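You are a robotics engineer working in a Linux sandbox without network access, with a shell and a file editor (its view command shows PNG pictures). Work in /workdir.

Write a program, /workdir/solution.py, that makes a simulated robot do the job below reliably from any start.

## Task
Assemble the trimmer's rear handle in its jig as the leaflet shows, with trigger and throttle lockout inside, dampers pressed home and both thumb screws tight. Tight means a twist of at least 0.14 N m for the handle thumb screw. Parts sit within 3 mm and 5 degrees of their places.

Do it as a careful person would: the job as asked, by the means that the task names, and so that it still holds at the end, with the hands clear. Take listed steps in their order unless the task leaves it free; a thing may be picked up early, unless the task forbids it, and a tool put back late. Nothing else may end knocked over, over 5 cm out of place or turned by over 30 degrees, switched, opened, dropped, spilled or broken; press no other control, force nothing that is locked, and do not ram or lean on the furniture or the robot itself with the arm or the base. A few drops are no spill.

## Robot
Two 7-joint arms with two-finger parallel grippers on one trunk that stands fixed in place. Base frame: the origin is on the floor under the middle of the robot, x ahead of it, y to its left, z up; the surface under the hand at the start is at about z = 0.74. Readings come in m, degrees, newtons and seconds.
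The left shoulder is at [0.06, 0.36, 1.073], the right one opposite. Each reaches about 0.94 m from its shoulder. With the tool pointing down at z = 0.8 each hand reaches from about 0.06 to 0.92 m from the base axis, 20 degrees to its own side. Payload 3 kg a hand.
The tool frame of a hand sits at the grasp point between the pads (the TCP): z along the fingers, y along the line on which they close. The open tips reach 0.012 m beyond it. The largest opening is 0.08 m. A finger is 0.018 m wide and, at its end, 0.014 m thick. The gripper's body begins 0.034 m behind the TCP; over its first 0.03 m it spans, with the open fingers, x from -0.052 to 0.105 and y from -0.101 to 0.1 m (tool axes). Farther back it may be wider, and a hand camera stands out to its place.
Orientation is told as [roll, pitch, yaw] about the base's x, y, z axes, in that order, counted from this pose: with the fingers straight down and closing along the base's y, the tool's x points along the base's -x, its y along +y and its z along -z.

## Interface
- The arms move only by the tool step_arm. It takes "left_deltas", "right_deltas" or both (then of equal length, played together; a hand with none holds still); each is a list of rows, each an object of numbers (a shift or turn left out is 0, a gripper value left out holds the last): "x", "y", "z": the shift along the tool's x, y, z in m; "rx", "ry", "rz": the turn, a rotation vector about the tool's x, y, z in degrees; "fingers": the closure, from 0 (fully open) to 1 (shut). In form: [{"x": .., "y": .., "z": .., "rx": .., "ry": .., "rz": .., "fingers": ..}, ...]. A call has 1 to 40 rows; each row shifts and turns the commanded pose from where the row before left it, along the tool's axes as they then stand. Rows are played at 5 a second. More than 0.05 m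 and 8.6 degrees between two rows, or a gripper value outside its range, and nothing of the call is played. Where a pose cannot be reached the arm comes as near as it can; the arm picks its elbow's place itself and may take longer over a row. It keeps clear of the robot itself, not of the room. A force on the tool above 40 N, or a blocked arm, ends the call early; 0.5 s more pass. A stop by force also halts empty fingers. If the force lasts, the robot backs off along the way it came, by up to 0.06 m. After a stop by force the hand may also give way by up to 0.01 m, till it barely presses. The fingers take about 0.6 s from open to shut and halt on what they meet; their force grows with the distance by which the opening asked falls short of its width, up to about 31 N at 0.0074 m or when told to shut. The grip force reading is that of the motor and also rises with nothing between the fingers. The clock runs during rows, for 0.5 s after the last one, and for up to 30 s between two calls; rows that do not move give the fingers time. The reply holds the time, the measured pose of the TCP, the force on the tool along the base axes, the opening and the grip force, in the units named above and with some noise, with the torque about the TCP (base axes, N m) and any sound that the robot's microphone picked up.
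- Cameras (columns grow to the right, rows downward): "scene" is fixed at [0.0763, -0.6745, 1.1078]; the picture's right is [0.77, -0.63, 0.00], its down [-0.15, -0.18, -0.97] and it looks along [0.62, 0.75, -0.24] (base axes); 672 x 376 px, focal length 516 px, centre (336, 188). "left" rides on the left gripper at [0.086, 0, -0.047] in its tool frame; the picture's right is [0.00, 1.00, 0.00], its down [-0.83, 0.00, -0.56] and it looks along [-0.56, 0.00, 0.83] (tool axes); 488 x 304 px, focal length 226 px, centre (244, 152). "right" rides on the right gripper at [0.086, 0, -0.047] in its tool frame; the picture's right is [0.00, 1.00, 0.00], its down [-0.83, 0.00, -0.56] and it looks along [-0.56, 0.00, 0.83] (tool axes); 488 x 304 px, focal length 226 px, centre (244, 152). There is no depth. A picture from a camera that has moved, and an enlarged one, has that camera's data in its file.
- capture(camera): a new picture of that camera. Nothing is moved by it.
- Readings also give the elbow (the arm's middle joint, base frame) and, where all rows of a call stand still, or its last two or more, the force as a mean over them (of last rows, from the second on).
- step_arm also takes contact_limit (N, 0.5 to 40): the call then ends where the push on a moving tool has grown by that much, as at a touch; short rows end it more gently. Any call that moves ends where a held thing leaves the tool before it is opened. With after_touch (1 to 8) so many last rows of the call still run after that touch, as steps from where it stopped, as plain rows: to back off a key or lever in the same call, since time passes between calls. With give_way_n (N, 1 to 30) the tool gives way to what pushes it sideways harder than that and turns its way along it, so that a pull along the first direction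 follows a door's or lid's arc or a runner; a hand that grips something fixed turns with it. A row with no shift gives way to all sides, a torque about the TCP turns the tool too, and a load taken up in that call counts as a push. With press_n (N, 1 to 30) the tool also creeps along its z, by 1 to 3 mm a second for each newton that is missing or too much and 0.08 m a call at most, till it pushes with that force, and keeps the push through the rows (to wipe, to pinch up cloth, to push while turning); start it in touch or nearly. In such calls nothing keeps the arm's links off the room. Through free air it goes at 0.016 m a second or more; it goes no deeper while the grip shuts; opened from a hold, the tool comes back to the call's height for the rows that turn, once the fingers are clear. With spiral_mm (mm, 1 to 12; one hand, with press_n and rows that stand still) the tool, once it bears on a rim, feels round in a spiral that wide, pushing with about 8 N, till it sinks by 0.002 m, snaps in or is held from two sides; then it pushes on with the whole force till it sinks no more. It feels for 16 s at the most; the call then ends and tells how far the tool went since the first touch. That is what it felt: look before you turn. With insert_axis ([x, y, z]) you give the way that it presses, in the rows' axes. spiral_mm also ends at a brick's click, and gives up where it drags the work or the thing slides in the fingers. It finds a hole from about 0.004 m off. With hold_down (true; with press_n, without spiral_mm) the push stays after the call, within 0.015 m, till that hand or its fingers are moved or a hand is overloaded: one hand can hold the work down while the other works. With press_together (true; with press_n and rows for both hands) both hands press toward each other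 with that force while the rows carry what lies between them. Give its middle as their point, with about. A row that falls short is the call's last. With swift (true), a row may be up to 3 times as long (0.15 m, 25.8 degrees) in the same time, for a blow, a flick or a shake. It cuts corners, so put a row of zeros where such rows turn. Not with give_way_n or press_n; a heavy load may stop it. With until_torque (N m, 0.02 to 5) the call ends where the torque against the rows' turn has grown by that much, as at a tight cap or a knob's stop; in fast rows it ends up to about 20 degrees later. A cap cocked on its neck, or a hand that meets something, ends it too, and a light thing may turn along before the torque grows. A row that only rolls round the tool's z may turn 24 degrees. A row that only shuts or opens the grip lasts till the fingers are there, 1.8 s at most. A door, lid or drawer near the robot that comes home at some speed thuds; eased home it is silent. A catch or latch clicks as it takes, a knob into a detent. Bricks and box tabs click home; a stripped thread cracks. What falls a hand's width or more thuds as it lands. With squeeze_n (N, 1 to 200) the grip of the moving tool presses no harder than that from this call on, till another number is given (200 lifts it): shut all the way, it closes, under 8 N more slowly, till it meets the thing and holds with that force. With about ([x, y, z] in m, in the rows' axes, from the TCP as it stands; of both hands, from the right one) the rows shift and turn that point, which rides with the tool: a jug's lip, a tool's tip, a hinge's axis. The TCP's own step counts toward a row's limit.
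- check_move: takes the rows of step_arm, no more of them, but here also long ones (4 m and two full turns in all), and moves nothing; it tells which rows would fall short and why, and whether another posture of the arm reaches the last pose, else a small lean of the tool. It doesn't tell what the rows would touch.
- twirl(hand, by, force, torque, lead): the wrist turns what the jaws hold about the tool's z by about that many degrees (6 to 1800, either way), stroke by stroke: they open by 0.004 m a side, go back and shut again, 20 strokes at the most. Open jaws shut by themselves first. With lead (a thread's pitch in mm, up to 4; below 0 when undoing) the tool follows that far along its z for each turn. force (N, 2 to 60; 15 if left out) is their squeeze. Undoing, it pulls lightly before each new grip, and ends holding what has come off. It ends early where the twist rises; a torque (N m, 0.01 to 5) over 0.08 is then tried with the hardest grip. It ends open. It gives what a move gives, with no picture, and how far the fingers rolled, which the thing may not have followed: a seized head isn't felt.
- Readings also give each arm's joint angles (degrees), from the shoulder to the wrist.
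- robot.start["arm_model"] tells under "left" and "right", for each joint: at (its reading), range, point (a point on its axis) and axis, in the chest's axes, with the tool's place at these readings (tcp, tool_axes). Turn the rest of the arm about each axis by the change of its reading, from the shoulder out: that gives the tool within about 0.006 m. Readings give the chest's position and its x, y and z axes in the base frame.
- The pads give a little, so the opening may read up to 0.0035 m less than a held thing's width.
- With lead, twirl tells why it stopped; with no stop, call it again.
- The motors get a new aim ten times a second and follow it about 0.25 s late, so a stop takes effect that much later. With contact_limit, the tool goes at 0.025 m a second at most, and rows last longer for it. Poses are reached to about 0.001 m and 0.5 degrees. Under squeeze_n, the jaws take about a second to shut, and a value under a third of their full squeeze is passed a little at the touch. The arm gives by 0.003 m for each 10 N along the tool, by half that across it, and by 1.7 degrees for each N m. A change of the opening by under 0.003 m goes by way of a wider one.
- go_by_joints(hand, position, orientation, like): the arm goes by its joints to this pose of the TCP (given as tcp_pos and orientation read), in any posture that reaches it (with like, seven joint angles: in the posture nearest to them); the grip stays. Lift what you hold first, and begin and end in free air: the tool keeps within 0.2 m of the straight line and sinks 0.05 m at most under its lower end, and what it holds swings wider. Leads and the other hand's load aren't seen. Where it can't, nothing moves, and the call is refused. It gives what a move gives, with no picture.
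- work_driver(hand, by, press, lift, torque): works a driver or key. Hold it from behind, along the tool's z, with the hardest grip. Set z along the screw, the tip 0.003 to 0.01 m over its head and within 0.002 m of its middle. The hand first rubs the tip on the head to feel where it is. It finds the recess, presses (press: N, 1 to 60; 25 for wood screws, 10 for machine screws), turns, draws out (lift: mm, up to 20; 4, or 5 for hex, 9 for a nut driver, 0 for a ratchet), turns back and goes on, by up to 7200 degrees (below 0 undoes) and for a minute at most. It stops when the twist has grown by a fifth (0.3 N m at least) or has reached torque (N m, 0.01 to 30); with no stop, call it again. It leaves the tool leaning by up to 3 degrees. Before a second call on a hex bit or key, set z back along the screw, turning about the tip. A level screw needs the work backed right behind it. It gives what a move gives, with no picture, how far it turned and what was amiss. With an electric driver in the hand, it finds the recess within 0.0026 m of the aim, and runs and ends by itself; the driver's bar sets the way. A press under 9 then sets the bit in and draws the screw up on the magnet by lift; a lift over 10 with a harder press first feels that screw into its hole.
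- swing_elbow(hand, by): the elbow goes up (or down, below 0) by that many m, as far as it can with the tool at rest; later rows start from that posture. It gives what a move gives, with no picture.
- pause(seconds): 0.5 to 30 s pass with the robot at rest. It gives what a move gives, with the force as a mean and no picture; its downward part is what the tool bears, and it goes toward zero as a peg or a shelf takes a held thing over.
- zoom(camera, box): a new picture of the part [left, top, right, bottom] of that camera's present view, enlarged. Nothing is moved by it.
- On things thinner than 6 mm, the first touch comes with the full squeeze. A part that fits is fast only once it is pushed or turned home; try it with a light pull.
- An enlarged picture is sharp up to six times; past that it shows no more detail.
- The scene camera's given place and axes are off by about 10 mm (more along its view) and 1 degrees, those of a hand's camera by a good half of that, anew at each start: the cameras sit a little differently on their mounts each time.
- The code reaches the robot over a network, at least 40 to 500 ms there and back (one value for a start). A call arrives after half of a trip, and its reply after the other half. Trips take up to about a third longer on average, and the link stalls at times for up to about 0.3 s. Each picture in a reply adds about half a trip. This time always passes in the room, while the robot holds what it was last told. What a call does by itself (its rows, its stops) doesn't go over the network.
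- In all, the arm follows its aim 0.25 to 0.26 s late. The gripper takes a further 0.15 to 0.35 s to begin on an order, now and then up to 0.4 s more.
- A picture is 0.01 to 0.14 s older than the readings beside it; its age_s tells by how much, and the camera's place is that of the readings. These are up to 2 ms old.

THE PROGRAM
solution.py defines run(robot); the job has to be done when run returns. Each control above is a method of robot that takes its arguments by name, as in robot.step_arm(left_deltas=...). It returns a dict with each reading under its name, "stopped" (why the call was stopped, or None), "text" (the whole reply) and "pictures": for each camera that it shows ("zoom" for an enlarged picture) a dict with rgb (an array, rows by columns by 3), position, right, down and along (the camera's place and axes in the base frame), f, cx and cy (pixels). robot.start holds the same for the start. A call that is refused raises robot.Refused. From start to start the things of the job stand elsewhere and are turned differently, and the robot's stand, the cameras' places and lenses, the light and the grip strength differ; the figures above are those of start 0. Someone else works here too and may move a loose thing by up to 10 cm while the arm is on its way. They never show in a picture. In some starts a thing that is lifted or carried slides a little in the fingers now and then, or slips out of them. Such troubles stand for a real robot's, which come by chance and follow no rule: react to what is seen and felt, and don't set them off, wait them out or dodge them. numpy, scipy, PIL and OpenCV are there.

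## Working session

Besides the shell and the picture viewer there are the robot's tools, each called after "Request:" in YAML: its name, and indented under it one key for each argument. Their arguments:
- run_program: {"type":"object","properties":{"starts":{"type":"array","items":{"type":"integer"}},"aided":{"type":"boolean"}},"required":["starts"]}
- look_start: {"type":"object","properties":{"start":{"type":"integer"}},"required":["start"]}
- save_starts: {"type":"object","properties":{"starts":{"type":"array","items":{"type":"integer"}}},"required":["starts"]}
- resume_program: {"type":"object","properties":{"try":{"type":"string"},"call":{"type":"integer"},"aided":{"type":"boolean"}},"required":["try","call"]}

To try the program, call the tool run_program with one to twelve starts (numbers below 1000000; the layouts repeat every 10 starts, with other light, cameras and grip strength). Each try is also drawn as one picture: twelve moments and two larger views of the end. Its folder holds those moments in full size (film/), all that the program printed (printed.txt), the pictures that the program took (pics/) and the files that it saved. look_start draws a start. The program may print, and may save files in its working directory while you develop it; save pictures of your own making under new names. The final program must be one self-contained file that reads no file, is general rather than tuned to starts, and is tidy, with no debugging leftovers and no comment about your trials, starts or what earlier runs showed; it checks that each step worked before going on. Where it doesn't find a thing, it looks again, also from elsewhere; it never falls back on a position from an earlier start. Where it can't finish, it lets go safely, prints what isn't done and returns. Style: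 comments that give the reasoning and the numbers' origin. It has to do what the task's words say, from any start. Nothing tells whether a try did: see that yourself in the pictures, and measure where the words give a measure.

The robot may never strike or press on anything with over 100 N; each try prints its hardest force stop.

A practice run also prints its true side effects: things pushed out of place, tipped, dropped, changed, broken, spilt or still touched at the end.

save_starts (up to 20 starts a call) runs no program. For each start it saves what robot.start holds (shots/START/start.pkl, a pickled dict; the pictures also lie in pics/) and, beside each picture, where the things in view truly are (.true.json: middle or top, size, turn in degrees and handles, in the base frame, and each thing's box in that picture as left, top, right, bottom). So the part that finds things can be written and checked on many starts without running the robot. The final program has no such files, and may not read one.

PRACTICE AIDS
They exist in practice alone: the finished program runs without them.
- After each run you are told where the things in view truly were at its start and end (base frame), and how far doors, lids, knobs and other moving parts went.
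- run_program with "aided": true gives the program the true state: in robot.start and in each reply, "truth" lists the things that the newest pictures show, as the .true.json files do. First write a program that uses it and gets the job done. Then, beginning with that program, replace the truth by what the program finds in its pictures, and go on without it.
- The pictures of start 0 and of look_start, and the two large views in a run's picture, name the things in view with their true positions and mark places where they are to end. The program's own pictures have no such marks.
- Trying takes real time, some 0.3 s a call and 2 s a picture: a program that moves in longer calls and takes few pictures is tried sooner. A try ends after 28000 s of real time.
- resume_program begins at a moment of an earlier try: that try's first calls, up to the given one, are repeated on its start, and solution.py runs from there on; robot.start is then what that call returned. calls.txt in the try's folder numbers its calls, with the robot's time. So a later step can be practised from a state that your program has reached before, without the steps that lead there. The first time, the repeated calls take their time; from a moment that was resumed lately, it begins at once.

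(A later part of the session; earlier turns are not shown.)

Request:
run_program:
  starts: [76,79,80,81,82,83,84]

```text
start 76: the program ran to its end; ended at 1007 s after 503 calls; force stops 0; side effects: none; picture: runs/042_start76/film.png
truly, at the start (base frame, m): upper handle shell middle [0.873, 0.179, 0.747], turned -89.0 degrees; throttle trigger middle [0.67, 0.058, 0.749], turned 178.0 degrees; throttle lockout lever middle [0.669, 0.195, 0.749], turned 164.0 degrees; return spring middle [0.772, -0.385, 0.749], turned -124.0 degrees; stop switch middle [0.585, -0.512, 0.749], turned 105.0 degrees; throttle cable guide middle [0.609, -0.079, 0.749], turned -29.0 degrees; vibration damper middle [0.711, -0.4, 0.749], turned 109.0 degrees; vibration damper middle [0.627, -0.266, 0.749], turned 169.0 degrees; handle thumb screw middle [0.792, -0.307, 0.757], turned -16.0 degrees; handle thumb screw middle [0.639, -0.191, 0.757], turned -108.0 degrees; lower handle shell middle [0.769, -0.149, 0.763], turned -90.0 degrees; line eyelet middle [0.665, -0.56, 0.75], turned -90.0 degrees
truly, at the end (base frame, m): upper handle shell middle [0.769, -0.149, 0.773], turned -90.0 degrees; throttle trigger middle [0.79, -0.182, 0.765], turned -92.0 degrees; throttle lockout lever middle [0.809, -0.133, 0.765], turned -90.0 degrees; return spring middle [0.799, -0.155, 0.765], turned -91.0 degrees; throttle cable guide middle [0.751, -0.252, 0.765], turned -90.0 degrees; vibration damper middle [0.726, -0.235, 0.766], turned 108.0 degrees; vibration damper middle [0.773, -0.235, 0.766], turned -61.0 degrees; handle thumb screw middle [0.75, -0.22, 0.777], turned 3.0 degrees; handle thumb screw middle [0.736, -0.059, 0.777], turned 89.0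 degrees; line eyelet middle [0.665, -0.56, 0.75], turned -90.0 degrees; line head housing middle [0.795, -0.63, 0.761], turned -80.0 degrees; cracked pulley middle [0.795, 0.545, 0.756], turned -90.0 degrees; scrap tray middle [0.81, 0.71, 0.754], turned -90.0 degrees; screw block middle [0.85, -0.4, 0.753], turned -90.0 degrees; friction plate middle [0.905, 0.545, 0.747], turned -90.0 degrees
Trying again: the part has slipped out of the fingers.
The handle is assembled and both thumb screws are tight.

start 79: the program ran to its end; ended at 966 s after 468 calls; force stops 0; side effects: none; picture: runs/042_start79/film.png
truly, at the start (base frame, m): upper handle shell middle [0.823, 0.169, 0.747], turned -92.0 degrees; throttle trigger middle [0.653, 0.227, 0.749], turned -167.0 degrees; throttle lockout lever middle [0.595, -0.01, 0.749], turned -55.0 degrees; return spring middle [0.687, 0.097, 0.749], turned -144.0 degrees; stop switch middle [0.664, -0.277, 0.749], turned -21.0 degrees; throttle cable guide middle [0.569, -0.281, 0.749], turned 86.0 degrees; vibration damper middle [0.642, -0.13, 0.749], turned 103.0 degrees; vibration damper middle [0.641, -0.36, 0.749], turned 160.0 degrees; handle thumb screw middle [0.703, -0.352, 0.757], turned -94.0 degrees; handle thumb screw middle [0.669, -0.183, 0.757], turned -113.0 degrees; lower handle shell middle [0.769, -0.099, 0.763], turned -90.0 degrees; line eyelet middle [0.665, -0.51, 0.75], turned -90.0 degrees; line eyelet middle [0.665, -0.585, 0.75], turned -84.0 degrees
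truly, at the end (base frame, m): upper handle shell middle [0.77, -0.099, 0.773], turned -90.0 degrees; throttle trigger middle [0.789, -0.133, 0.765], turned -89.0 degrees; throttle lockout lever middle [0.809, -0.082, 0.765], turned -90.0 degrees; return spring middle [0.798, -0.105, 0.765], turned -90.0 degrees; vibration damper middle [0.774, -0.184, 0.766], turned -122.0 degrees; handle thumb screw middle [0.736, -0.008, 0.777], turned -37.0 degrees; handle thumb screw middle [0.751, -0.169, 0.777], turned -130.0 degrees; line eyelet middle [0.665, -0.585, 0.75], turned -84.0 degrees; feed spring middle [0.67, -0.69, 0.747], turned -90.0 degrees; line eyelet middle [0.665, -0.51, 0.75], turned -90.0 degrees; line head housing middle [0.795, -0.58, 0.761], turned -80.0 degrees; cracked pulley middle [0.795, 0.595, 0.756], turned -90.0 degrees; friction plate middle [0.905, 0.595, 0.747], turned -90.0 degrees
Trying again: the part has slipped out of the fingers.
The handle is assembled and both thumb screws are tight.

start 80: the program ran to its end; ended at 1075 s after 438 calls; force stops 0; side effects: none; picture: runs/042_start80/film.png
truly, at the start (base frame, m): upper handle shell middle [0.823, 0.277, 0.747], turned 61.0 degrees; throttle trigger middle [0.604, 0.191, 0.749], turned 40.0 degrees; throttle lockout lever middle [0.582, 0.339, 0.749], turned 49.0 degrees; return spring middle [0.758, -0.198, 0.749], turned 31.0 degrees; stop switch middle [0.83, -0.155, 0.749], turned -46.0 degrees; throttle cable guide middle [0.629, -0.225, 0.749], turned -140.0 degrees; vibration damper middle [0.671, -0.248, 0.749], turned 23.0 degrees; vibration damper middle [0.722, -0.23, 0.749], turned 90.0 degrees; handle thumb screw middle [0.899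, -0.304, 0.757], turned -135.0 degrees; handle thumb screw middle [0.893, -0.139, 0.757], turned 56.0 degrees; line eyelet middle [0.665, -0.41, 0.75], turned -90.0 degrees; lower handle shell middle [0.769, 0.001, 0.763], turned -90.0 degrees; line eyelet middle [0.665, -0.485, 0.75], turned -84.0 degrees; screw block middle [0.85, -0.25, 0.753], turned -90.0 degrees
truly, at the end (base frame, m): upper handle shell middle [0.769, 0.001, 0.773], turned -90.0 degrees; throttle trigger middle [0.789, -0.032, 0.765], turned -91.0 degrees; throttle lockout lever middle [0.808, 0.018, 0.765], turned -92.0 degrees; return spring middle [0.798, -0.005, 0.765], turned -91.0 degrees; stop switch middle [0.809, -0.084, 0.765], turned -136.0 degrees; throttle cable guide middle [0.751, -0.101, 0.765], turned -90.0 degrees; vibration damper middle [0.727, -0.084, 0.766], turned 23.0 degrees; vibration damper middle [0.774, -0.084, 0.766], turned -136.0 degrees; handle thumb screw middle [0.736, 0.092, 0.777], turned -148.0 degrees; handle thumb screw middle [0.751, -0.069, 0.777], turned 29.0 degrees; feed spring middle [0.67, -0.59, 0.747], turned -90.0 degrees; line eyelet middle [0.665, -0.485, 0.75], turned -84.0 degrees; line eyelet middle [0.665, -0.41, 0.75], turned -90.0 degrees; cracked pulley middle [0.795, 0.695, 0.756], turned -90.0 degrees; scrap tray middle [0.81, 0.86, 0.754], turned -90.0 degrees; friction plate middle [0.905, 0.695, 0.747], turned -90.0 degrees
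Trying again: the stop switch isn't where it was.
The handle is assembled and both thumb screws are tight.

start 81: the program ran to its end; ended at 960 s after 443 calls; force stops 0; side effects: none; picture: runs/042_start81/film.png
truly, at the start (base frame, m): upper handle shell middle [0.943, 0.315, 0.747], turned -163.0 degrees; throttle trigger middle [0.684, 0.379, 0.749], turned 6.0 degrees; throttle lockout lever middle [0.657, 0.228, 0.749], turned 73.0 degrees; return spring middle [0.641, -0.15, 0.749], turned 121.0 degrees; stop switch middle [0.738, -0.27, 0.749], turned 87.0 degrees; throttle cable guide middle [0.884, -0.131, 0.749], turned -173.0 degrees; vibration damper middle [0.662, 0.107, 0.749], turned -43.0 degrees; vibration damper middle [0.587, -0.138, 0.749], turned -5.0 degrees; handle thumb screw middle [0.805, -0.152, 0.757], turned 81.0 degrees; handle thumb screw middle [0.786, -0.357, 0.757], turned -124.0 degrees; lower handle shell middle [0.769, 0.001, 0.763], turned -90.0 degrees; line eyelet middle [0.665, -0.41, 0.75], turned -90.0 degrees
truly, at the end (base frame, m): upper handle shell middle [0.769, 0.001, 0.773], turned -90.0 degrees; throttle trigger middle [0.789, -0.032, 0.765], turned -89.0 degrees; throttle lockout lever middle [0.809, 0.019, 0.765], turned -91.0 degrees; throttle cable guide middle [0.751, -0.101, 0.765], turned -90.0 degrees; vibration damper middle [0.727, -0.084, 0.766], turned -68.0 degrees; handle thumb screw middle [0.751, -0.069, 0.777], turned 52.0 degrees; handle thumb screw middle [0.736, 0.092, 0.777], turned -32.0 degrees; feed spring middle [0.67, -0.59, 0.747], turned -90.0 degrees; line eyelet middle [0.665, -0.485, 0.75], turned -84.0 degrees; line eyelet middle [0.665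, -0.41, 0.75], turned -90.0 degrees; cracked pulley middle [0.795, 0.695, 0.756], turned -90.0 degrees; line head housing middle [0.795, -0.48, 0.761], turned -80.0 degrees; scrap tray middle [0.81, 0.86, 0.754], turned -90.0 degrees; friction plate middle [0.905, 0.695, 0.747], turned -90.0 degrees
Trying again: the upper shell isn't where it was.
The handle is assembled and both thumb screws are tight.

start 82: the program ran to its end; ended at 972 s after 475 calls; force stops 0; side effects: none; picture: runs/042_start82/film.png
truly, at the start (base frame, m): upper handle shell middle [0.886, 0.07, 0.747], turned -78.0 degrees; throttle trigger middle [0.727, 0.025, 0.749], turned 168.0 degrees; throttle lockout lever middle [0.681, 0.173, 0.749], turned 131.0 degrees; return spring middle [0.621, -0.096, 0.749], turned 80.0 degrees; stop switch middle [0.716, -0.394, 0.749], turned -2.0 degrees; throttle cable guide middle [0.643, -0.286, 0.749], turned -61.0 degrees; vibration damper middle [0.614, -0.239, 0.749], turned 57.0 degrees; vibration damper middle [0.763, -0.367, 0.749], turned -168.0 degrees; handle thumb screw middle [0.695, -0.138, 0.757], turned 35.0 degrees; handle thumb screw middle [0.939, -0.282, 0.757], turned 42.0 degrees; line eyelet middle [0.715, -0.61, 0.75], turned -90.0 degrees; lower handle shell middle [0.819, -0.199, 0.763], turned -90.0 degrees; line eyelet middle [0.715, -0.685, 0.75], turned -84.0 degrees; screw block middle [0.9, -0.45, 0.753], turned -90.0 degrees
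truly, at the end (base frame, m): upper handle shell middle [0.819, -0.199, 0.773], turned -90.0 degrees; throttle trigger middle [0.84, -0.232, 0.765], turned -91.0 degrees; throttle lockout lever middle [0.859, -0.182, 0.765], turned -90.0 degrees; return spring middle [0.848, -0.204, 0.765], turned -90.0 degrees; throttle cable guide middle [0.801, -0.302, 0.765], turned -90.0 degrees; vibration damper middle [0.777, -0.285, 0.766], turned -121.0 degrees; handle thumb screw middle [0.785, -0.109, 0.777], turned 167.0 degrees; handle thumb screw middle [0.801, -0.27, 0.777], turned -77.0 degrees; line eyelet middle [0.715, -0.61, 0.75], turned -90.0 degrees; line eyelet middle [0.715, -0.685, 0.75], turned -84.0 degrees; line head housing middle [0.845, -0.68, 0.761], turned -80.0 degrees; scrap tray middle [0.86, 0.66, 0.754], turned -90.0 degrees; cracked pulley middle [0.845, 0.495, 0.756], turned -90.0 degrees
The handle is assembled and both thumb screws are tight.

start 83: the program ran to its end; ended at 903 s after 408 calls; force stops 0; side effects: none; picture: runs/042_start83/film.png
truly, at the start (base frame, m): upper handle shell middle [0.785, 0.109, 0.747], turned -106.0 degrees; throttle trigger middle [0.625, -0.098, 0.749], turned 156.0 degrees; throttle lockout lever middle [0.653, 0.219, 0.749], turned -90.0 degrees; return spring middle [0.884, -0.136, 0.749], turned -112.0 degrees; stop switch middle [0.728, -0.46, 0.749], turned 9.0 degrees; throttle cable guide middle [0.622, -0.317, 0.749], turned -13.0 degrees; vibration damper middle [0.762, -0.306, 0.749], turned -1.0 degrees; vibration damper middle [0.612, -0.487, 0.749], turned -50.0 degrees; handle thumb screw middle [0.693, -0.296, 0.757], turned -166.0 degrees; handle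 thumb screw middle [0.778, -0.356, 0.757], turned 104.0 degrees; line eyelet middle [0.665, -0.56, 0.75], turned -90.0 degrees; lower handle shell middle [0.769, -0.149, 0.763], turned -90.0 degrees; screw block middle [0.85, -0.4, 0.753], turned -90.0 degrees; line eyelet middle [0.665, -0.635, 0.75], turned -84.0 degrees; line head housing middle [0.795, -0.63, 0.761], turned -80.0 degrees
truly, at the end (base frame, m): upper handle shell middle [0.769, -0.148, 0.773], turned -90.0 degrees; throttle trigger middle [0.789, -0.182, 0.765], turned -89.0 degrees; throttle lockout lever middle [0.809, -0.132, 0.765], turned -90.0 degrees; stop switch middle [0.809, -0.233, 0.765], turned -136.0 degrees; throttle cable guide middle [0.75, -0.251, 0.765], turned -90.0 degrees; vibration damper middle [0.773, -0.234, 0.766], turned 106.0 degrees; handle thumb screw middle [0.75, -0.219, 0.777], turned 175.0 degrees; handle thumb screw middle [0.736, -0.058, 0.777], turned 159.0 degrees; line eyelet middle [0.665, -0.635, 0.75], turned -84.0 degrees; line eyelet middle [0.665, -0.56, 0.75], turned -90.0 degrees; feed spring middle [0.67, -0.74, 0.747], turned -90.0 degrees; line head housing middle [0.795, -0.63, 0.761], turned -80.0 degrees; cracked pulley middle [0.795, 0.545, 0.756], turned -90.0 degrees; scrap tray middle [0.81, 0.71, 0.754], turned -90.0 degrees; friction plate middle [0.905, 0.545, 0.747], turned -90.0 degrees; screw block middle [0.85, -0.4, 0.753], turned -90.0 degrees
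The handle is assembled and both thumb screws are tight.

start 84: the program ran to its end; ended at 1021 s after 482 calls; force stops 0; side effects: none; picture: runs/042_start84/film.png
truly, at the start (base frame, m): upper handle shell middle [0.839, 0.283, 0.747], turned -169.0 degrees; throttle trigger middle [0.653, 0.173, 0.749], turned -119.0 degrees; throttle lockout lever middle [0.796, 0.14, 0.749], turned -27.0 degrees; return spring middle [0.723, 0.144, 0.749], turned -117.0 degrees; stop switch middle [0.698, -0.256, 0.749], turned 88.0 degrees; throttle cable guide middle [0.654, -0.165, 0.749], turned 50.0 degrees; vibration damper middle [0.659, -0.385, 0.749], turned -53.0 degrees; vibration damper middle [0.619, -0.381, 0.749], turned -60.0 degrees; handle thumb screw middle [0.788, -0.251, 0.757], turned 168.0 degrees; handle thumb screw middle [0.798, -0.435, 0.757], turned -45.0 degrees; line eyelet middle [0.665, -0.46, 0.75], turned -90.0 degrees; line eyelet middle [0.665, -0.535, 0.75], turned -84.0 degrees; screw block middle [0.85, -0.3, 0.753], turned -90.0 degrees; line head housing middle [0.795, -0.53, 0.761], turned -80.0 degrees
truly, at the end (base frame, m): upper handle shell middle [0.769, -0.049, 0.773], turned -90.0 degrees; throttle trigger middle [0.79, -0.082, 0.765], turned -90.0 degrees; throttle lockout lever middle [0.808, -0.031, 0.765], turned -89.0 degrees; return spring middle [0.799, -0.055, 0.765], turned -89.0 degrees; stop switch middle [0.81, -0.133, 0.765], turned -135.0 degrees; throttle cable guide middle [0.751, -0.152, 0.765], turned -90.0 degrees; handle thumb screw middle [0.751, -0.12, 0.777], turned 159.0 degrees; handle thumb screw middle [0.735, 0.041, 0.777], turned 29.0 degrees; line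 eyelet middle [0.665, -0.535, 0.75], turned -84.0 degrees; line eyelet middle [0.665, -0.46, 0.75], turned -90.0 degrees; cracked pulley middle [0.795, 0.645, 0.756], turned -90.0 degrees; line head housing middle [0.795, -0.53, 0.761], turned -80.0 degrees; scrap tray middle [0.81, 0.81, 0.754], turned -90.0 degrees; friction plate middle [0.905, 0.645, 0.747], turned -90.0 degrees
The handle is assembled and both thumb screws are tight.
```

```bash
cd /workdir; ls -la solution.py solution_040.py; wc -l solution.py; md5sum solution.py
```

```text
-rw-r--r-- 1 agent agent 119270 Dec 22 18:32 solution.py
-rw-r--r-- 1 agent agent 119031 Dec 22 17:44 solution_040.py
2184 solution.py
b640b5c6674e04214f1b54e5456c1ab1  solution.py
```

Request:
run_program:
  starts: [85,87,88,86,90,91,92]

```text
start 85: the program ran to its end; ended at 1048 s after 457 calls; force stops 0; side effects: none; picture: runs/043_start85/film.png
truly, at the start (base frame, m): upper handle shell middle [0.768, 0.311, 0.747], turned -72.0 degrees; throttle trigger middle [0.596, 0.16, 0.749], turned 31.0 degrees; throttle lockout lever middle [0.623, 0.263, 0.749], turned 103.0 degrees; return spring middle [0.884, 0.062, 0.749], turned 138.0 degrees; stop switch middle [0.756, -0.295, 0.749], turned 113.0 degrees; throttle cable guide middle [0.634, -0.336, 0.749], turned -173.0 degrees; vibration damper middle [0.915, -0.29, 0.749], turned 17.0 degrees; vibration damper middle [0.791, -0.194, 0.749], turned 148.0 degrees; handle thumb screw middle [0.695, -0.274, 0.757], turned 46.0 degrees; handle thumb screw middle [0.758, -0.145, 0.757], turned 47.0 degrees; line eyelet middle [0.665, -0.41, 0.75], turned -90.0 degrees; line eyelet middle [0.665, -0.485, 0.75], turned -84.0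 degrees; screw block middle [0.85, -0.25, 0.753], turned -90.0 degrees; line head housing middle [0.795, -0.48, 0.761], turned -80.0 degrees; feed spring middle [0.67, -0.59, 0.747], turned -90.0 degrees; lower handle shell middle [0.769, 0.001, 0.763], turned -90.0 degrees
truly, at the end (base frame, m): upper handle shell middle [0.769, 0.001, 0.773], turned -89.0 degrees; throttle trigger middle [0.789, -0.033, 0.765], turned -89.0 degrees; throttle lockout lever middle [0.808, 0.018, 0.765], turned -90.0 degrees; return spring middle [0.798, -0.005, 0.765], turned -90.0 degrees; stop switch middle [0.81, -0.084, 0.765], turned -135.0 degrees; vibration damper middle [0.727, -0.085, 0.766], turned 155.0 degrees; vibration damper middle [0.774, -0.084, 0.766], turned -70.0 degrees; handle thumb screw middle [0.734, 0.091, 0.777], turned -120.0 degrees; handle thumb screw middle [0.751, -0.07, 0.777], turned 94.0 degrees; feed spring middle [0.67, -0.59, 0.747], turned -90.0 degrees; line eyelet middle [0.665, -0.485, 0.75], turned -84.0 degrees; line eyelet middle [0.665, -0.41, 0.75], turned -90.0 degrees; cracked pulley middle [0.795, 0.695, 0.756], turned -90.0 degrees; line head housing middle [0.795, -0.48, 0.761], turned -80.0 degrees; friction plate middle [0.905, 0.695, 0.747], turned -90.0 degrees
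Trying again: the trigger isn't where it was.
The handle is assembled and both thumb screws are tight.

start 87: the program ran to its end; ended at 1681 s after 886 calls; force stops 0; side effects: none; picture: runs/043_start87/film.png
truly, at the start (base frame, m): upper handle shell middle [0.888, 0.108, 0.747], turned -110.0 degrees; throttle trigger middle [0.641, -0.011, 0.749], turned 13.0 degrees; throttle lockout lever middle [0.734, 0.066, 0.749], turned -114.0 degrees; return spring middle [0.904, -0.338, 0.749], turned -150.0 degrees; stop switch middle [0.594, -0.319, 0.749], turned -180.0 degrees; throttle cable guide middle [0.603, -0.431, 0.749], turned 66.0 degrees; vibration damper middle [0.661, -0.545, 0.749], turned -75.0 degrees; vibration damper middle [0.628, -0.183, 0.749], turned -154.0 degrees; handle thumb screw middle [0.796, -0.37, 0.757], turned -125.0 degrees; handle thumb screw middle [0.675, -0.446, 0.757], turned 97.0 degrees; lower handle shell middle [0.769, -0.199, 0.763], turned -90.0 degrees
truly, at the end (base frame, m): upper handle shell middle [0.769, -0.199, 0.773], turned -90.0 degrees; throttle trigger middle [0.79, -0.233, 0.765], turned -90.0 degrees; throttle lockout lever middle [0.809, -0.182, 0.765], turned -90.0 degrees; stop switch middle [0.81, -0.284, 0.765], turned -135.0 degrees; throttle cable guide middle [0.751, -0.302, 0.765], turned -90.0 degrees; vibration damper middle [0.774, -0.284, 0.766], turned 150.0 degrees; handle thumb screw middle [0.751, -0.269, 0.777], turned 45.0 degrees; handle thumb screw middle [0.736, -0.108, 0.777], turned 146.0 degrees; line eyelet middle [0.665, -0.61, 0.75], turned -90.0 degrees; line eyelet middle [0.665, -0.685, 0.75], turned -84.0 degrees; feed spring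 middle [0.67, -0.79, 0.747], turned -90.0 degrees; line head housing middle [0.795, -0.68, 0.761], turned -80.0 degrees; scrap tray middle [0.81, 0.66, 0.754], turned -90.0 degrees; cracked pulley middle [0.795, 0.495, 0.756], turned -90.0 degrees; screw block middle [0.85, -0.45, 0.753], turned -90.0 degrees
Trying again: the damper isn't where it was.
Trying again: the fingers closed to 0 mm on the return spring.
Trying again: the fingers closed to 0 mm on the return spring.
Trying again: the fingers closed to 0 mm on the return spring.
The handle is assembled and both thumb screws are tight.

start 88: the program ran to its end; ended at 1110 s after 489 calls; force stops 0; side effects: none; picture: runs/043_start88/film.png
truly, at the start (base frame, m): upper handle shell middle [0.886, 0.216, 0.747], turned 162.0 degrees; throttle trigger middle [0.621, -0.034, 0.749], turned 49.0 degrees; throttle lockout lever middle [0.643, 0.22, 0.749], turned 9.0 degrees; return spring middle [0.888, 0.084, 0.749], turned -93.0 degrees; stop switch middle [0.807, -0.447, 0.749], turned -161.0 degrees; throttle cable guide middle [0.681, -0.249, 0.749], turned 154.0 degrees; vibration damper middle [0.771, -0.297, 0.749], turned 70.0 degrees; vibration damper middle [0.608, -0.203, 0.749], turned 8.0 degrees; handle thumb screw middle [0.597, -0.306, 0.757], turned 25.0 degrees; handle thumb screw middle [0.57, -0.151, 0.757], turned -26.0 degrees; line eyelet middle [0.665, -0.51, 0.75], turned -90.0 degrees
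truly, at the end (base frame, m): upper handle shell middle [0.769, -0.099, 0.773], turned -90.0 degrees; throttle trigger middle [0.789, -0.133, 0.765], turned -89.0 degrees; throttle lockout lever middle [0.809, -0.082, 0.765], turned -89.0 degrees; return spring middle [0.799, -0.104, 0.765], turned -89.0 degrees; throttle cable guide middle [0.751, -0.202, 0.765], turned -90.0 degrees; handle thumb screw middle [0.736, -0.008, 0.777], turned 92.0 degrees; handle thumb screw middle [0.751, -0.169, 0.777], turned -51.0 degrees; line eyelet middle [0.665, -0.585, 0.75], turned -84.0 degrees; feed spring middle [0.67, -0.69, 0.747], turned -90.0 degrees; line eyelet middle [0.665, -0.51, 0.75], turned -90.0 degrees; line head housing middle [0.795, -0.58, 0.761], turned -80.0 degrees; cracked pulley middle [0.795, 0.595, 0.756], turned -90.0 degrees; scrap tray middle [0.81, 0.76, 0.754], turned -90.0 degrees; friction plate middle [0.905, 0.595, 0.747], turned -90.0 degrees
Trying again: the throttle lockout isn't where it was.
The handle is assembled and both thumb screws are tight.

start 86: the program ran to its end; ended at 876 s after 411 calls; force stops 0; side effects: none; picture: runs/043_start86/film.png
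truly, at the start (base frame, m): upper handle shell middle [0.873, 0.179, 0.747], turned -89.0 degrees; throttle trigger middle [0.67, 0.058, 0.749], turned 178.0 degrees; throttle lockout lever middle [0.669, 0.195, 0.749], turned 164.0 degrees; return spring middle [0.773, -0.385, 0.749], turned -124.0 degrees; stop switch middle [0.585, -0.512, 0.749], turned 105.0 degrees; throttle cable guide middle [0.609, -0.079, 0.749], turned -29.0 degrees; vibration damper middle [0.711, -0.4, 0.749], turned 109.0 degrees; vibration damper middle [0.627, -0.266, 0.749], turned 169.0 degrees; handle thumb screw middle [0.792, -0.306, 0.757], turned -16.0 degrees; handle thumb screw middle [0.639, -0.191, 0.757], turned -108.0 degrees; lower handle shell middle [0.769, -0.149, 0.763], turned -90.0 degrees; line eyelet middle [0.665, -0.56, 0.75], turned -90.0 degrees
truly, at the end (base frame, m): upper handle shell middle [0.769, -0.149, 0.773], turned -90.0 degrees; throttle trigger middle [0.79, -0.183, 0.765], turned -89.0 degrees; throttle lockout lever middle [0.809, -0.132, 0.765], turned -90.0 degrees; throttle cable guide middle [0.751, -0.252, 0.765], turned -90.0 degrees; vibration damper middle [0.774, -0.234, 0.766], turned -83.0 degrees; handle thumb screw middle [0.751, -0.219, 0.777], turned -4.0 degrees; handle thumb screw middle [0.736, -0.058, 0.777], turned 85.0 degrees; line eyelet middle [0.665, -0.635, 0.75], turned -84.0 degrees; line eyelet middle [0.665, -0.56, 0.75], turned -90.0 degrees; line head housing middle [0.795, -0.63, 0.761], turned -80.0 degrees; cracked pulley middle [0.795, 0.545, 0.756], turned -90.0 degrees; scrap tray middle [0.81, 0.71, 0.754], turned -90.0 degrees; friction plate middle [0.905, 0.545, 0.747], turned -90.0 degrees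; screw block middle [0.85, -0.4, 0.753], turned -90.0 degrees
The handle is assembled and both thumb screws are tight.

start 90: the program ran to its end; ended at 961 s after 413 calls; force stops 0; side effects: none; picture: runs/043_start90/film.png
truly, at the start (base frame, m): upper handle shell middle [0.823, 0.277, 0.747], turned 61.0 degrees; throttle trigger middle [0.604, 0.191, 0.749], turned 40.0 degrees; throttle lockout lever middle [0.582, 0.339, 0.749], turned 49.0 degrees; return spring middle [0.758, -0.198, 0.749], turned 31.0 degrees; stop switch middle [0.83, -0.155, 0.749], turned -46.0 degrees; throttle cable guide middle [0.629, -0.225, 0.749], turned -140.0 degrees; vibration damper middle [0.671, -0.248, 0.749], turned 23.0 degrees; vibration damper middle [0.722, -0.23, 0.749], turned 90.0 degrees; handle thumb screw middle [0.899, -0.304, 0.757], turned -135.0 degrees; handle thumb screw middle [0.893, -0.139, 0.757], turned 56.0 degrees; line eyelet middle [0.665, -0.41, 0.75], turned -90.0 degrees; line eyelet middle [0.665, -0.485, 0.75], turned -84.0 degrees; lower handle shell middle [0.769, 0.001, 0.763], turned -90.0 degrees
truly, at the end (base frame, m): upper handle shell middle [0.769, 0.002, 0.773], turned -90.0 degrees; throttle trigger middle [0.789, -0.031, 0.765], turned -90.0 degrees; throttle lockout lever middle [0.808, 0.019, 0.765], turned -91.0 degrees; stop switch middle [0.81, -0.083, 0.765], turned -136.0 degrees; handle thumb screw middle [0.735, 0.092, 0.777], turned -155.0 degrees; handle thumb screw middle [0.751, -0.069, 0.777], turned 27.0 degrees; feed spring middle [0.67, -0.59, 0.747], turned -90.0 degrees; line eyelet middle [0.665, -0.485, 0.75], turned -84.0 degrees; line eyelet middle [0.665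, -0.41, 0.75], turned -90.0 degrees; cracked pulley middle [0.795, 0.695, 0.756], turned -90.0 degrees; line head housing middle [0.795, -0.48, 0.761], turned -80.0 degrees; scrap tray middle [0.81, 0.86, 0.754], turned -90.0 degrees; friction plate middle [0.905, 0.695, 0.747], turned -90.0 degrees
Trying again: the stop switch isn't where it was.
The handle is assembled and both thumb screws are tight.

start 91: the program ran to its end; ended at 1309 s after 565 calls; force stops 0; side effects: none; picture: runs/043_start91/film.png
truly, at the start (base frame, m): upper handle shell middle [0.943, 0.315, 0.747], turned -163.0 degrees; throttle trigger middle [0.684, 0.379, 0.749], turned 6.0 degrees; throttle lockout lever middle [0.657, 0.228, 0.749], turned 73.0 degrees; return spring middle [0.641, -0.15, 0.749], turned 121.0 degrees; stop switch middle [0.738, -0.27, 0.749], turned 87.0 degrees; throttle cable guide middle [0.884, -0.131, 0.749], turned -173.0 degrees; vibration damper middle [0.662, 0.107, 0.749], turned -43.0 degrees; vibration damper middle [0.587, -0.138, 0.749], turned -5.0 degrees; handle thumb screw middle [0.805, -0.152, 0.757], turned 81.0 degrees; handle thumb screw middle [0.786, -0.357, 0.757], turned -124.0 degrees; line eyelet middle [0.665, -0.41, 0.75], turned -90.0 degrees; screw block middle [0.85, -0.25, 0.753], turned -90.0 degrees; lower handle shell middle [0.769, 0.001, 0.763], turned -90.0 degrees; line eyelet middle [0.665, -0.485, 0.75], turned -84.0 degrees; line head housing middle [0.795, -0.48, 0.761], turned -80.0 degrees
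truly, at the end (base frame, m): upper handle shell middle [0.77, 0.002, 0.773], turned -90.0 degrees; throttle trigger middle [0.79, -0.032, 0.765], turned -89.0 degrees; throttle lockout lever middle [0.809, 0.019, 0.765], turned -90.0 degrees; throttle cable guide middle [0.751, -0.102, 0.765], turned -90.0 degrees; vibration damper middle [0.727, -0.084, 0.766], turned -66.0 degrees; handle thumb screw middle [0.751, -0.069, 0.777], turned 50.0 degrees; handle thumb screw middle [0.736, 0.092, 0.777], turned -15.0 degrees; feed spring middle [0.67, -0.59, 0.747], turned -90.0 degrees; line eyelet middle [0.665, -0.485, 0.75], turned -84.0 degrees; line eyelet middle [0.665, -0.41, 0.75], turned -90.0 degrees; cracked pulley middle [0.795, 0.695, 0.756], turned -90.0 degrees; line head housing middle [0.795, -0.48, 0.761], turned -80.0 degrees; scrap tray middle [0.81, 0.86, 0.754], turned -90.0 degrees; friction plate middle [0.905, 0.695, 0.747], turned -90.0 degrees
Trying again: the part has slipped out of the fingers.
Trying again: the trigger isn't where it was.
The handle is assembled and both thumb screws are tight.

start 92: the program ran to its end; ended at 1191 s after 451 calls; force stops 0; side effects: none; picture: runs/043_start92/film.png
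truly, at the start (base frame, m): upper handle shell middle [0.886, 0.07, 0.747], turned -78.0 degrees; throttle trigger middle [0.727, 0.025, 0.749], turned 168.0 degrees; throttle lockout lever middle [0.681, 0.173, 0.749], turned 131.0 degrees; return spring middle [0.621, -0.096, 0.749], turned 81.0 degrees; stop switch middle [0.716, -0.394, 0.749], turned -2.0 degrees; throttle cable guide middle [0.643, -0.286, 0.749], turned -61.0 degrees; vibration damper middle [0.614, -0.239, 0.749], turned 57.0 degrees; vibration damper middle [0.763, -0.367, 0.749], turned -168.0 degrees; handle thumb screw middle [0.695, -0.137, 0.757], turned 35.0 degrees; handle thumb screw middle [0.94, -0.282, 0.757], turned 43.0 degrees; lower handle shell middle [0.819, -0.199, 0.763], turned -90.0 degrees; line eyelet middle [0.715, -0.61, 0.75], turned -90.0 degrees
truly, at the end (base frame, m): upper handle shell middle [0.819, -0.199, 0.773], turned -90.0 degrees; throttle trigger middle [0.84, -0.232, 0.765], turned -90.0 degrees; throttle lockout lever middle [0.859, -0.182, 0.765], turned -91.0 degrees; return spring middle [0.849, -0.204, 0.765], turned -92.0 degrees; throttle cable guide middle [0.801, -0.302, 0.765], turned -90.0 degrees; vibration damper middle [0.776, -0.284, 0.766], turned -121.0 degrees; handle thumb screw middle [0.786, -0.108, 0.777], turned 170.0 degrees; handle thumb screw middle [0.801, -0.269, 0.777], turned -74.0 degrees; line eyelet middle [0.715, -0.61, 0.75], turned -90.0 degrees; line eyelet middle [0.715, -0.685, 0.75], turned -84.0 degrees; feed spring middle [0.72, -0.79, 0.747], turned -90.0 degrees; line head housing middle [0.845, -0.68, 0.761], turned -80.0 degrees; scrap tray middle [0.86, 0.66, 0.754], turned -90.0 degrees; cracked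 pulley middle [0.845, 0.495, 0.756], turned -90.0 degrees
The handle is assembled and both thumb screws are tight.
```

```bash
cd /workdir/runs/043_start87; ls; cat printed.txt; ls pics | wc -l; ls pics | grep png | tail -120 | tr '\n' ' '; echo; ls film; head -5 calls.txt | cut -c1-250
```

```text
calls.txt
film
film.png
pics
printed.txt
solution.py
Trying again: the damper isn't where it was.
Trying again: the fingers closed to 0 mm on the return spring.
Trying again: the fingers closed to 0 mm on the return spring.
Trying again: the fingers closed to 0 mm on the return spring.
The handle is assembled and both thumb screws are tight.
850
540_zoom.png 541_zoom.png 542_zoom.png 543_zoom.png 544_zoom.png 545_zoom.png 546_zoom.png 547_zoom.png 549_zoom.png 551_zoom.png 553_zoom.png 556_zoom.png 558_zoom.png 560_zoom.png 562_zoom.png 564_zoom.png 566_zoom.png 580_zoom.png 581_zoom.png 582_zoom.png 583_zoom.png 584_zoom.png 585_zoom.png 586_zoom.png 587_zoom.png 588_zoom.png 589_zoom.png 590_zoom.png 591_zoom.png 592_zoom.png 593_zoom.png 594_zoom.png 595_zoom.png 597_zoom.png 598_zoom.png 599_zoom.png 600_zoom.png 601_zoom.png 602_zoom.png 603_zoom.png 604_zoom.png 605_zoom.png 606_zoom.png 607_zoom.png 608_zoom.png 609_zoom.png 610_zoom.png 611_zoom.png 612_zoom.png 614_zoom.png 616_zoom.png 619_zoom.png 621_zoom.png 623_zoom.png 625_zoom.png 627_zoom.png 629_zoom.png 631_zoom.png 634_zoom.png 636_zoom.png 638_zoom.png 642_zoom.png 647_zoom.png 650_zoom.png 658_zoom.png 660_zoom.png 662_zoom.png 670_zoom.png 675_zoom.png 678_zoom.png 681_zoom.png 686_zoom.png 688_zoom.png 690_zoom.png 692_zoom.png 694_zoom.png 700_zoom.png 704_zoom.png 707_zoom.png 712_zoom.png 718_zoom.png 720_zoom.png 722_zoom.png 724_zoom.png 729_zoom.png 734_zoom.png 738_zoom.png 741_zoom.png 751_zoom.png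 756_zoom.png 760_zoom.png 764_zoom.png 775_zoom.png 780_zoom.png 782_zoom.png 784_zoom.png 786_zoom.png 792_zoom.png 798_zoom.png 801_zoom.png 805_zoom.png 815_zoom.png 820_zoom.png 825_zoom.png 828_zoom.png 833_zoom.png 839_zoom.png 842_zoom.png 845_zoom.png 850_zoom.png 857_zoom.png 860_zoom.png 864_zoom.png 873_zoom.png 893_zoom.png 897_zoom.png 902_zoom.png 906_zoom.png 909_zoom.png 923_zoom.png 
00_0s.png
01_38s.png
02_89s.png
03_143s.png
04_228s.png
05_321s.png
06_508s.png
07_739s.png
08_920s.png
09_1075s.png
10_1401s.png
11_1681s.png
1 2.7 s step_arm
2 8.8 s step_arm
3 9.0 s zoom
4 9.4 s zoom
5 9.7 s zoom
```

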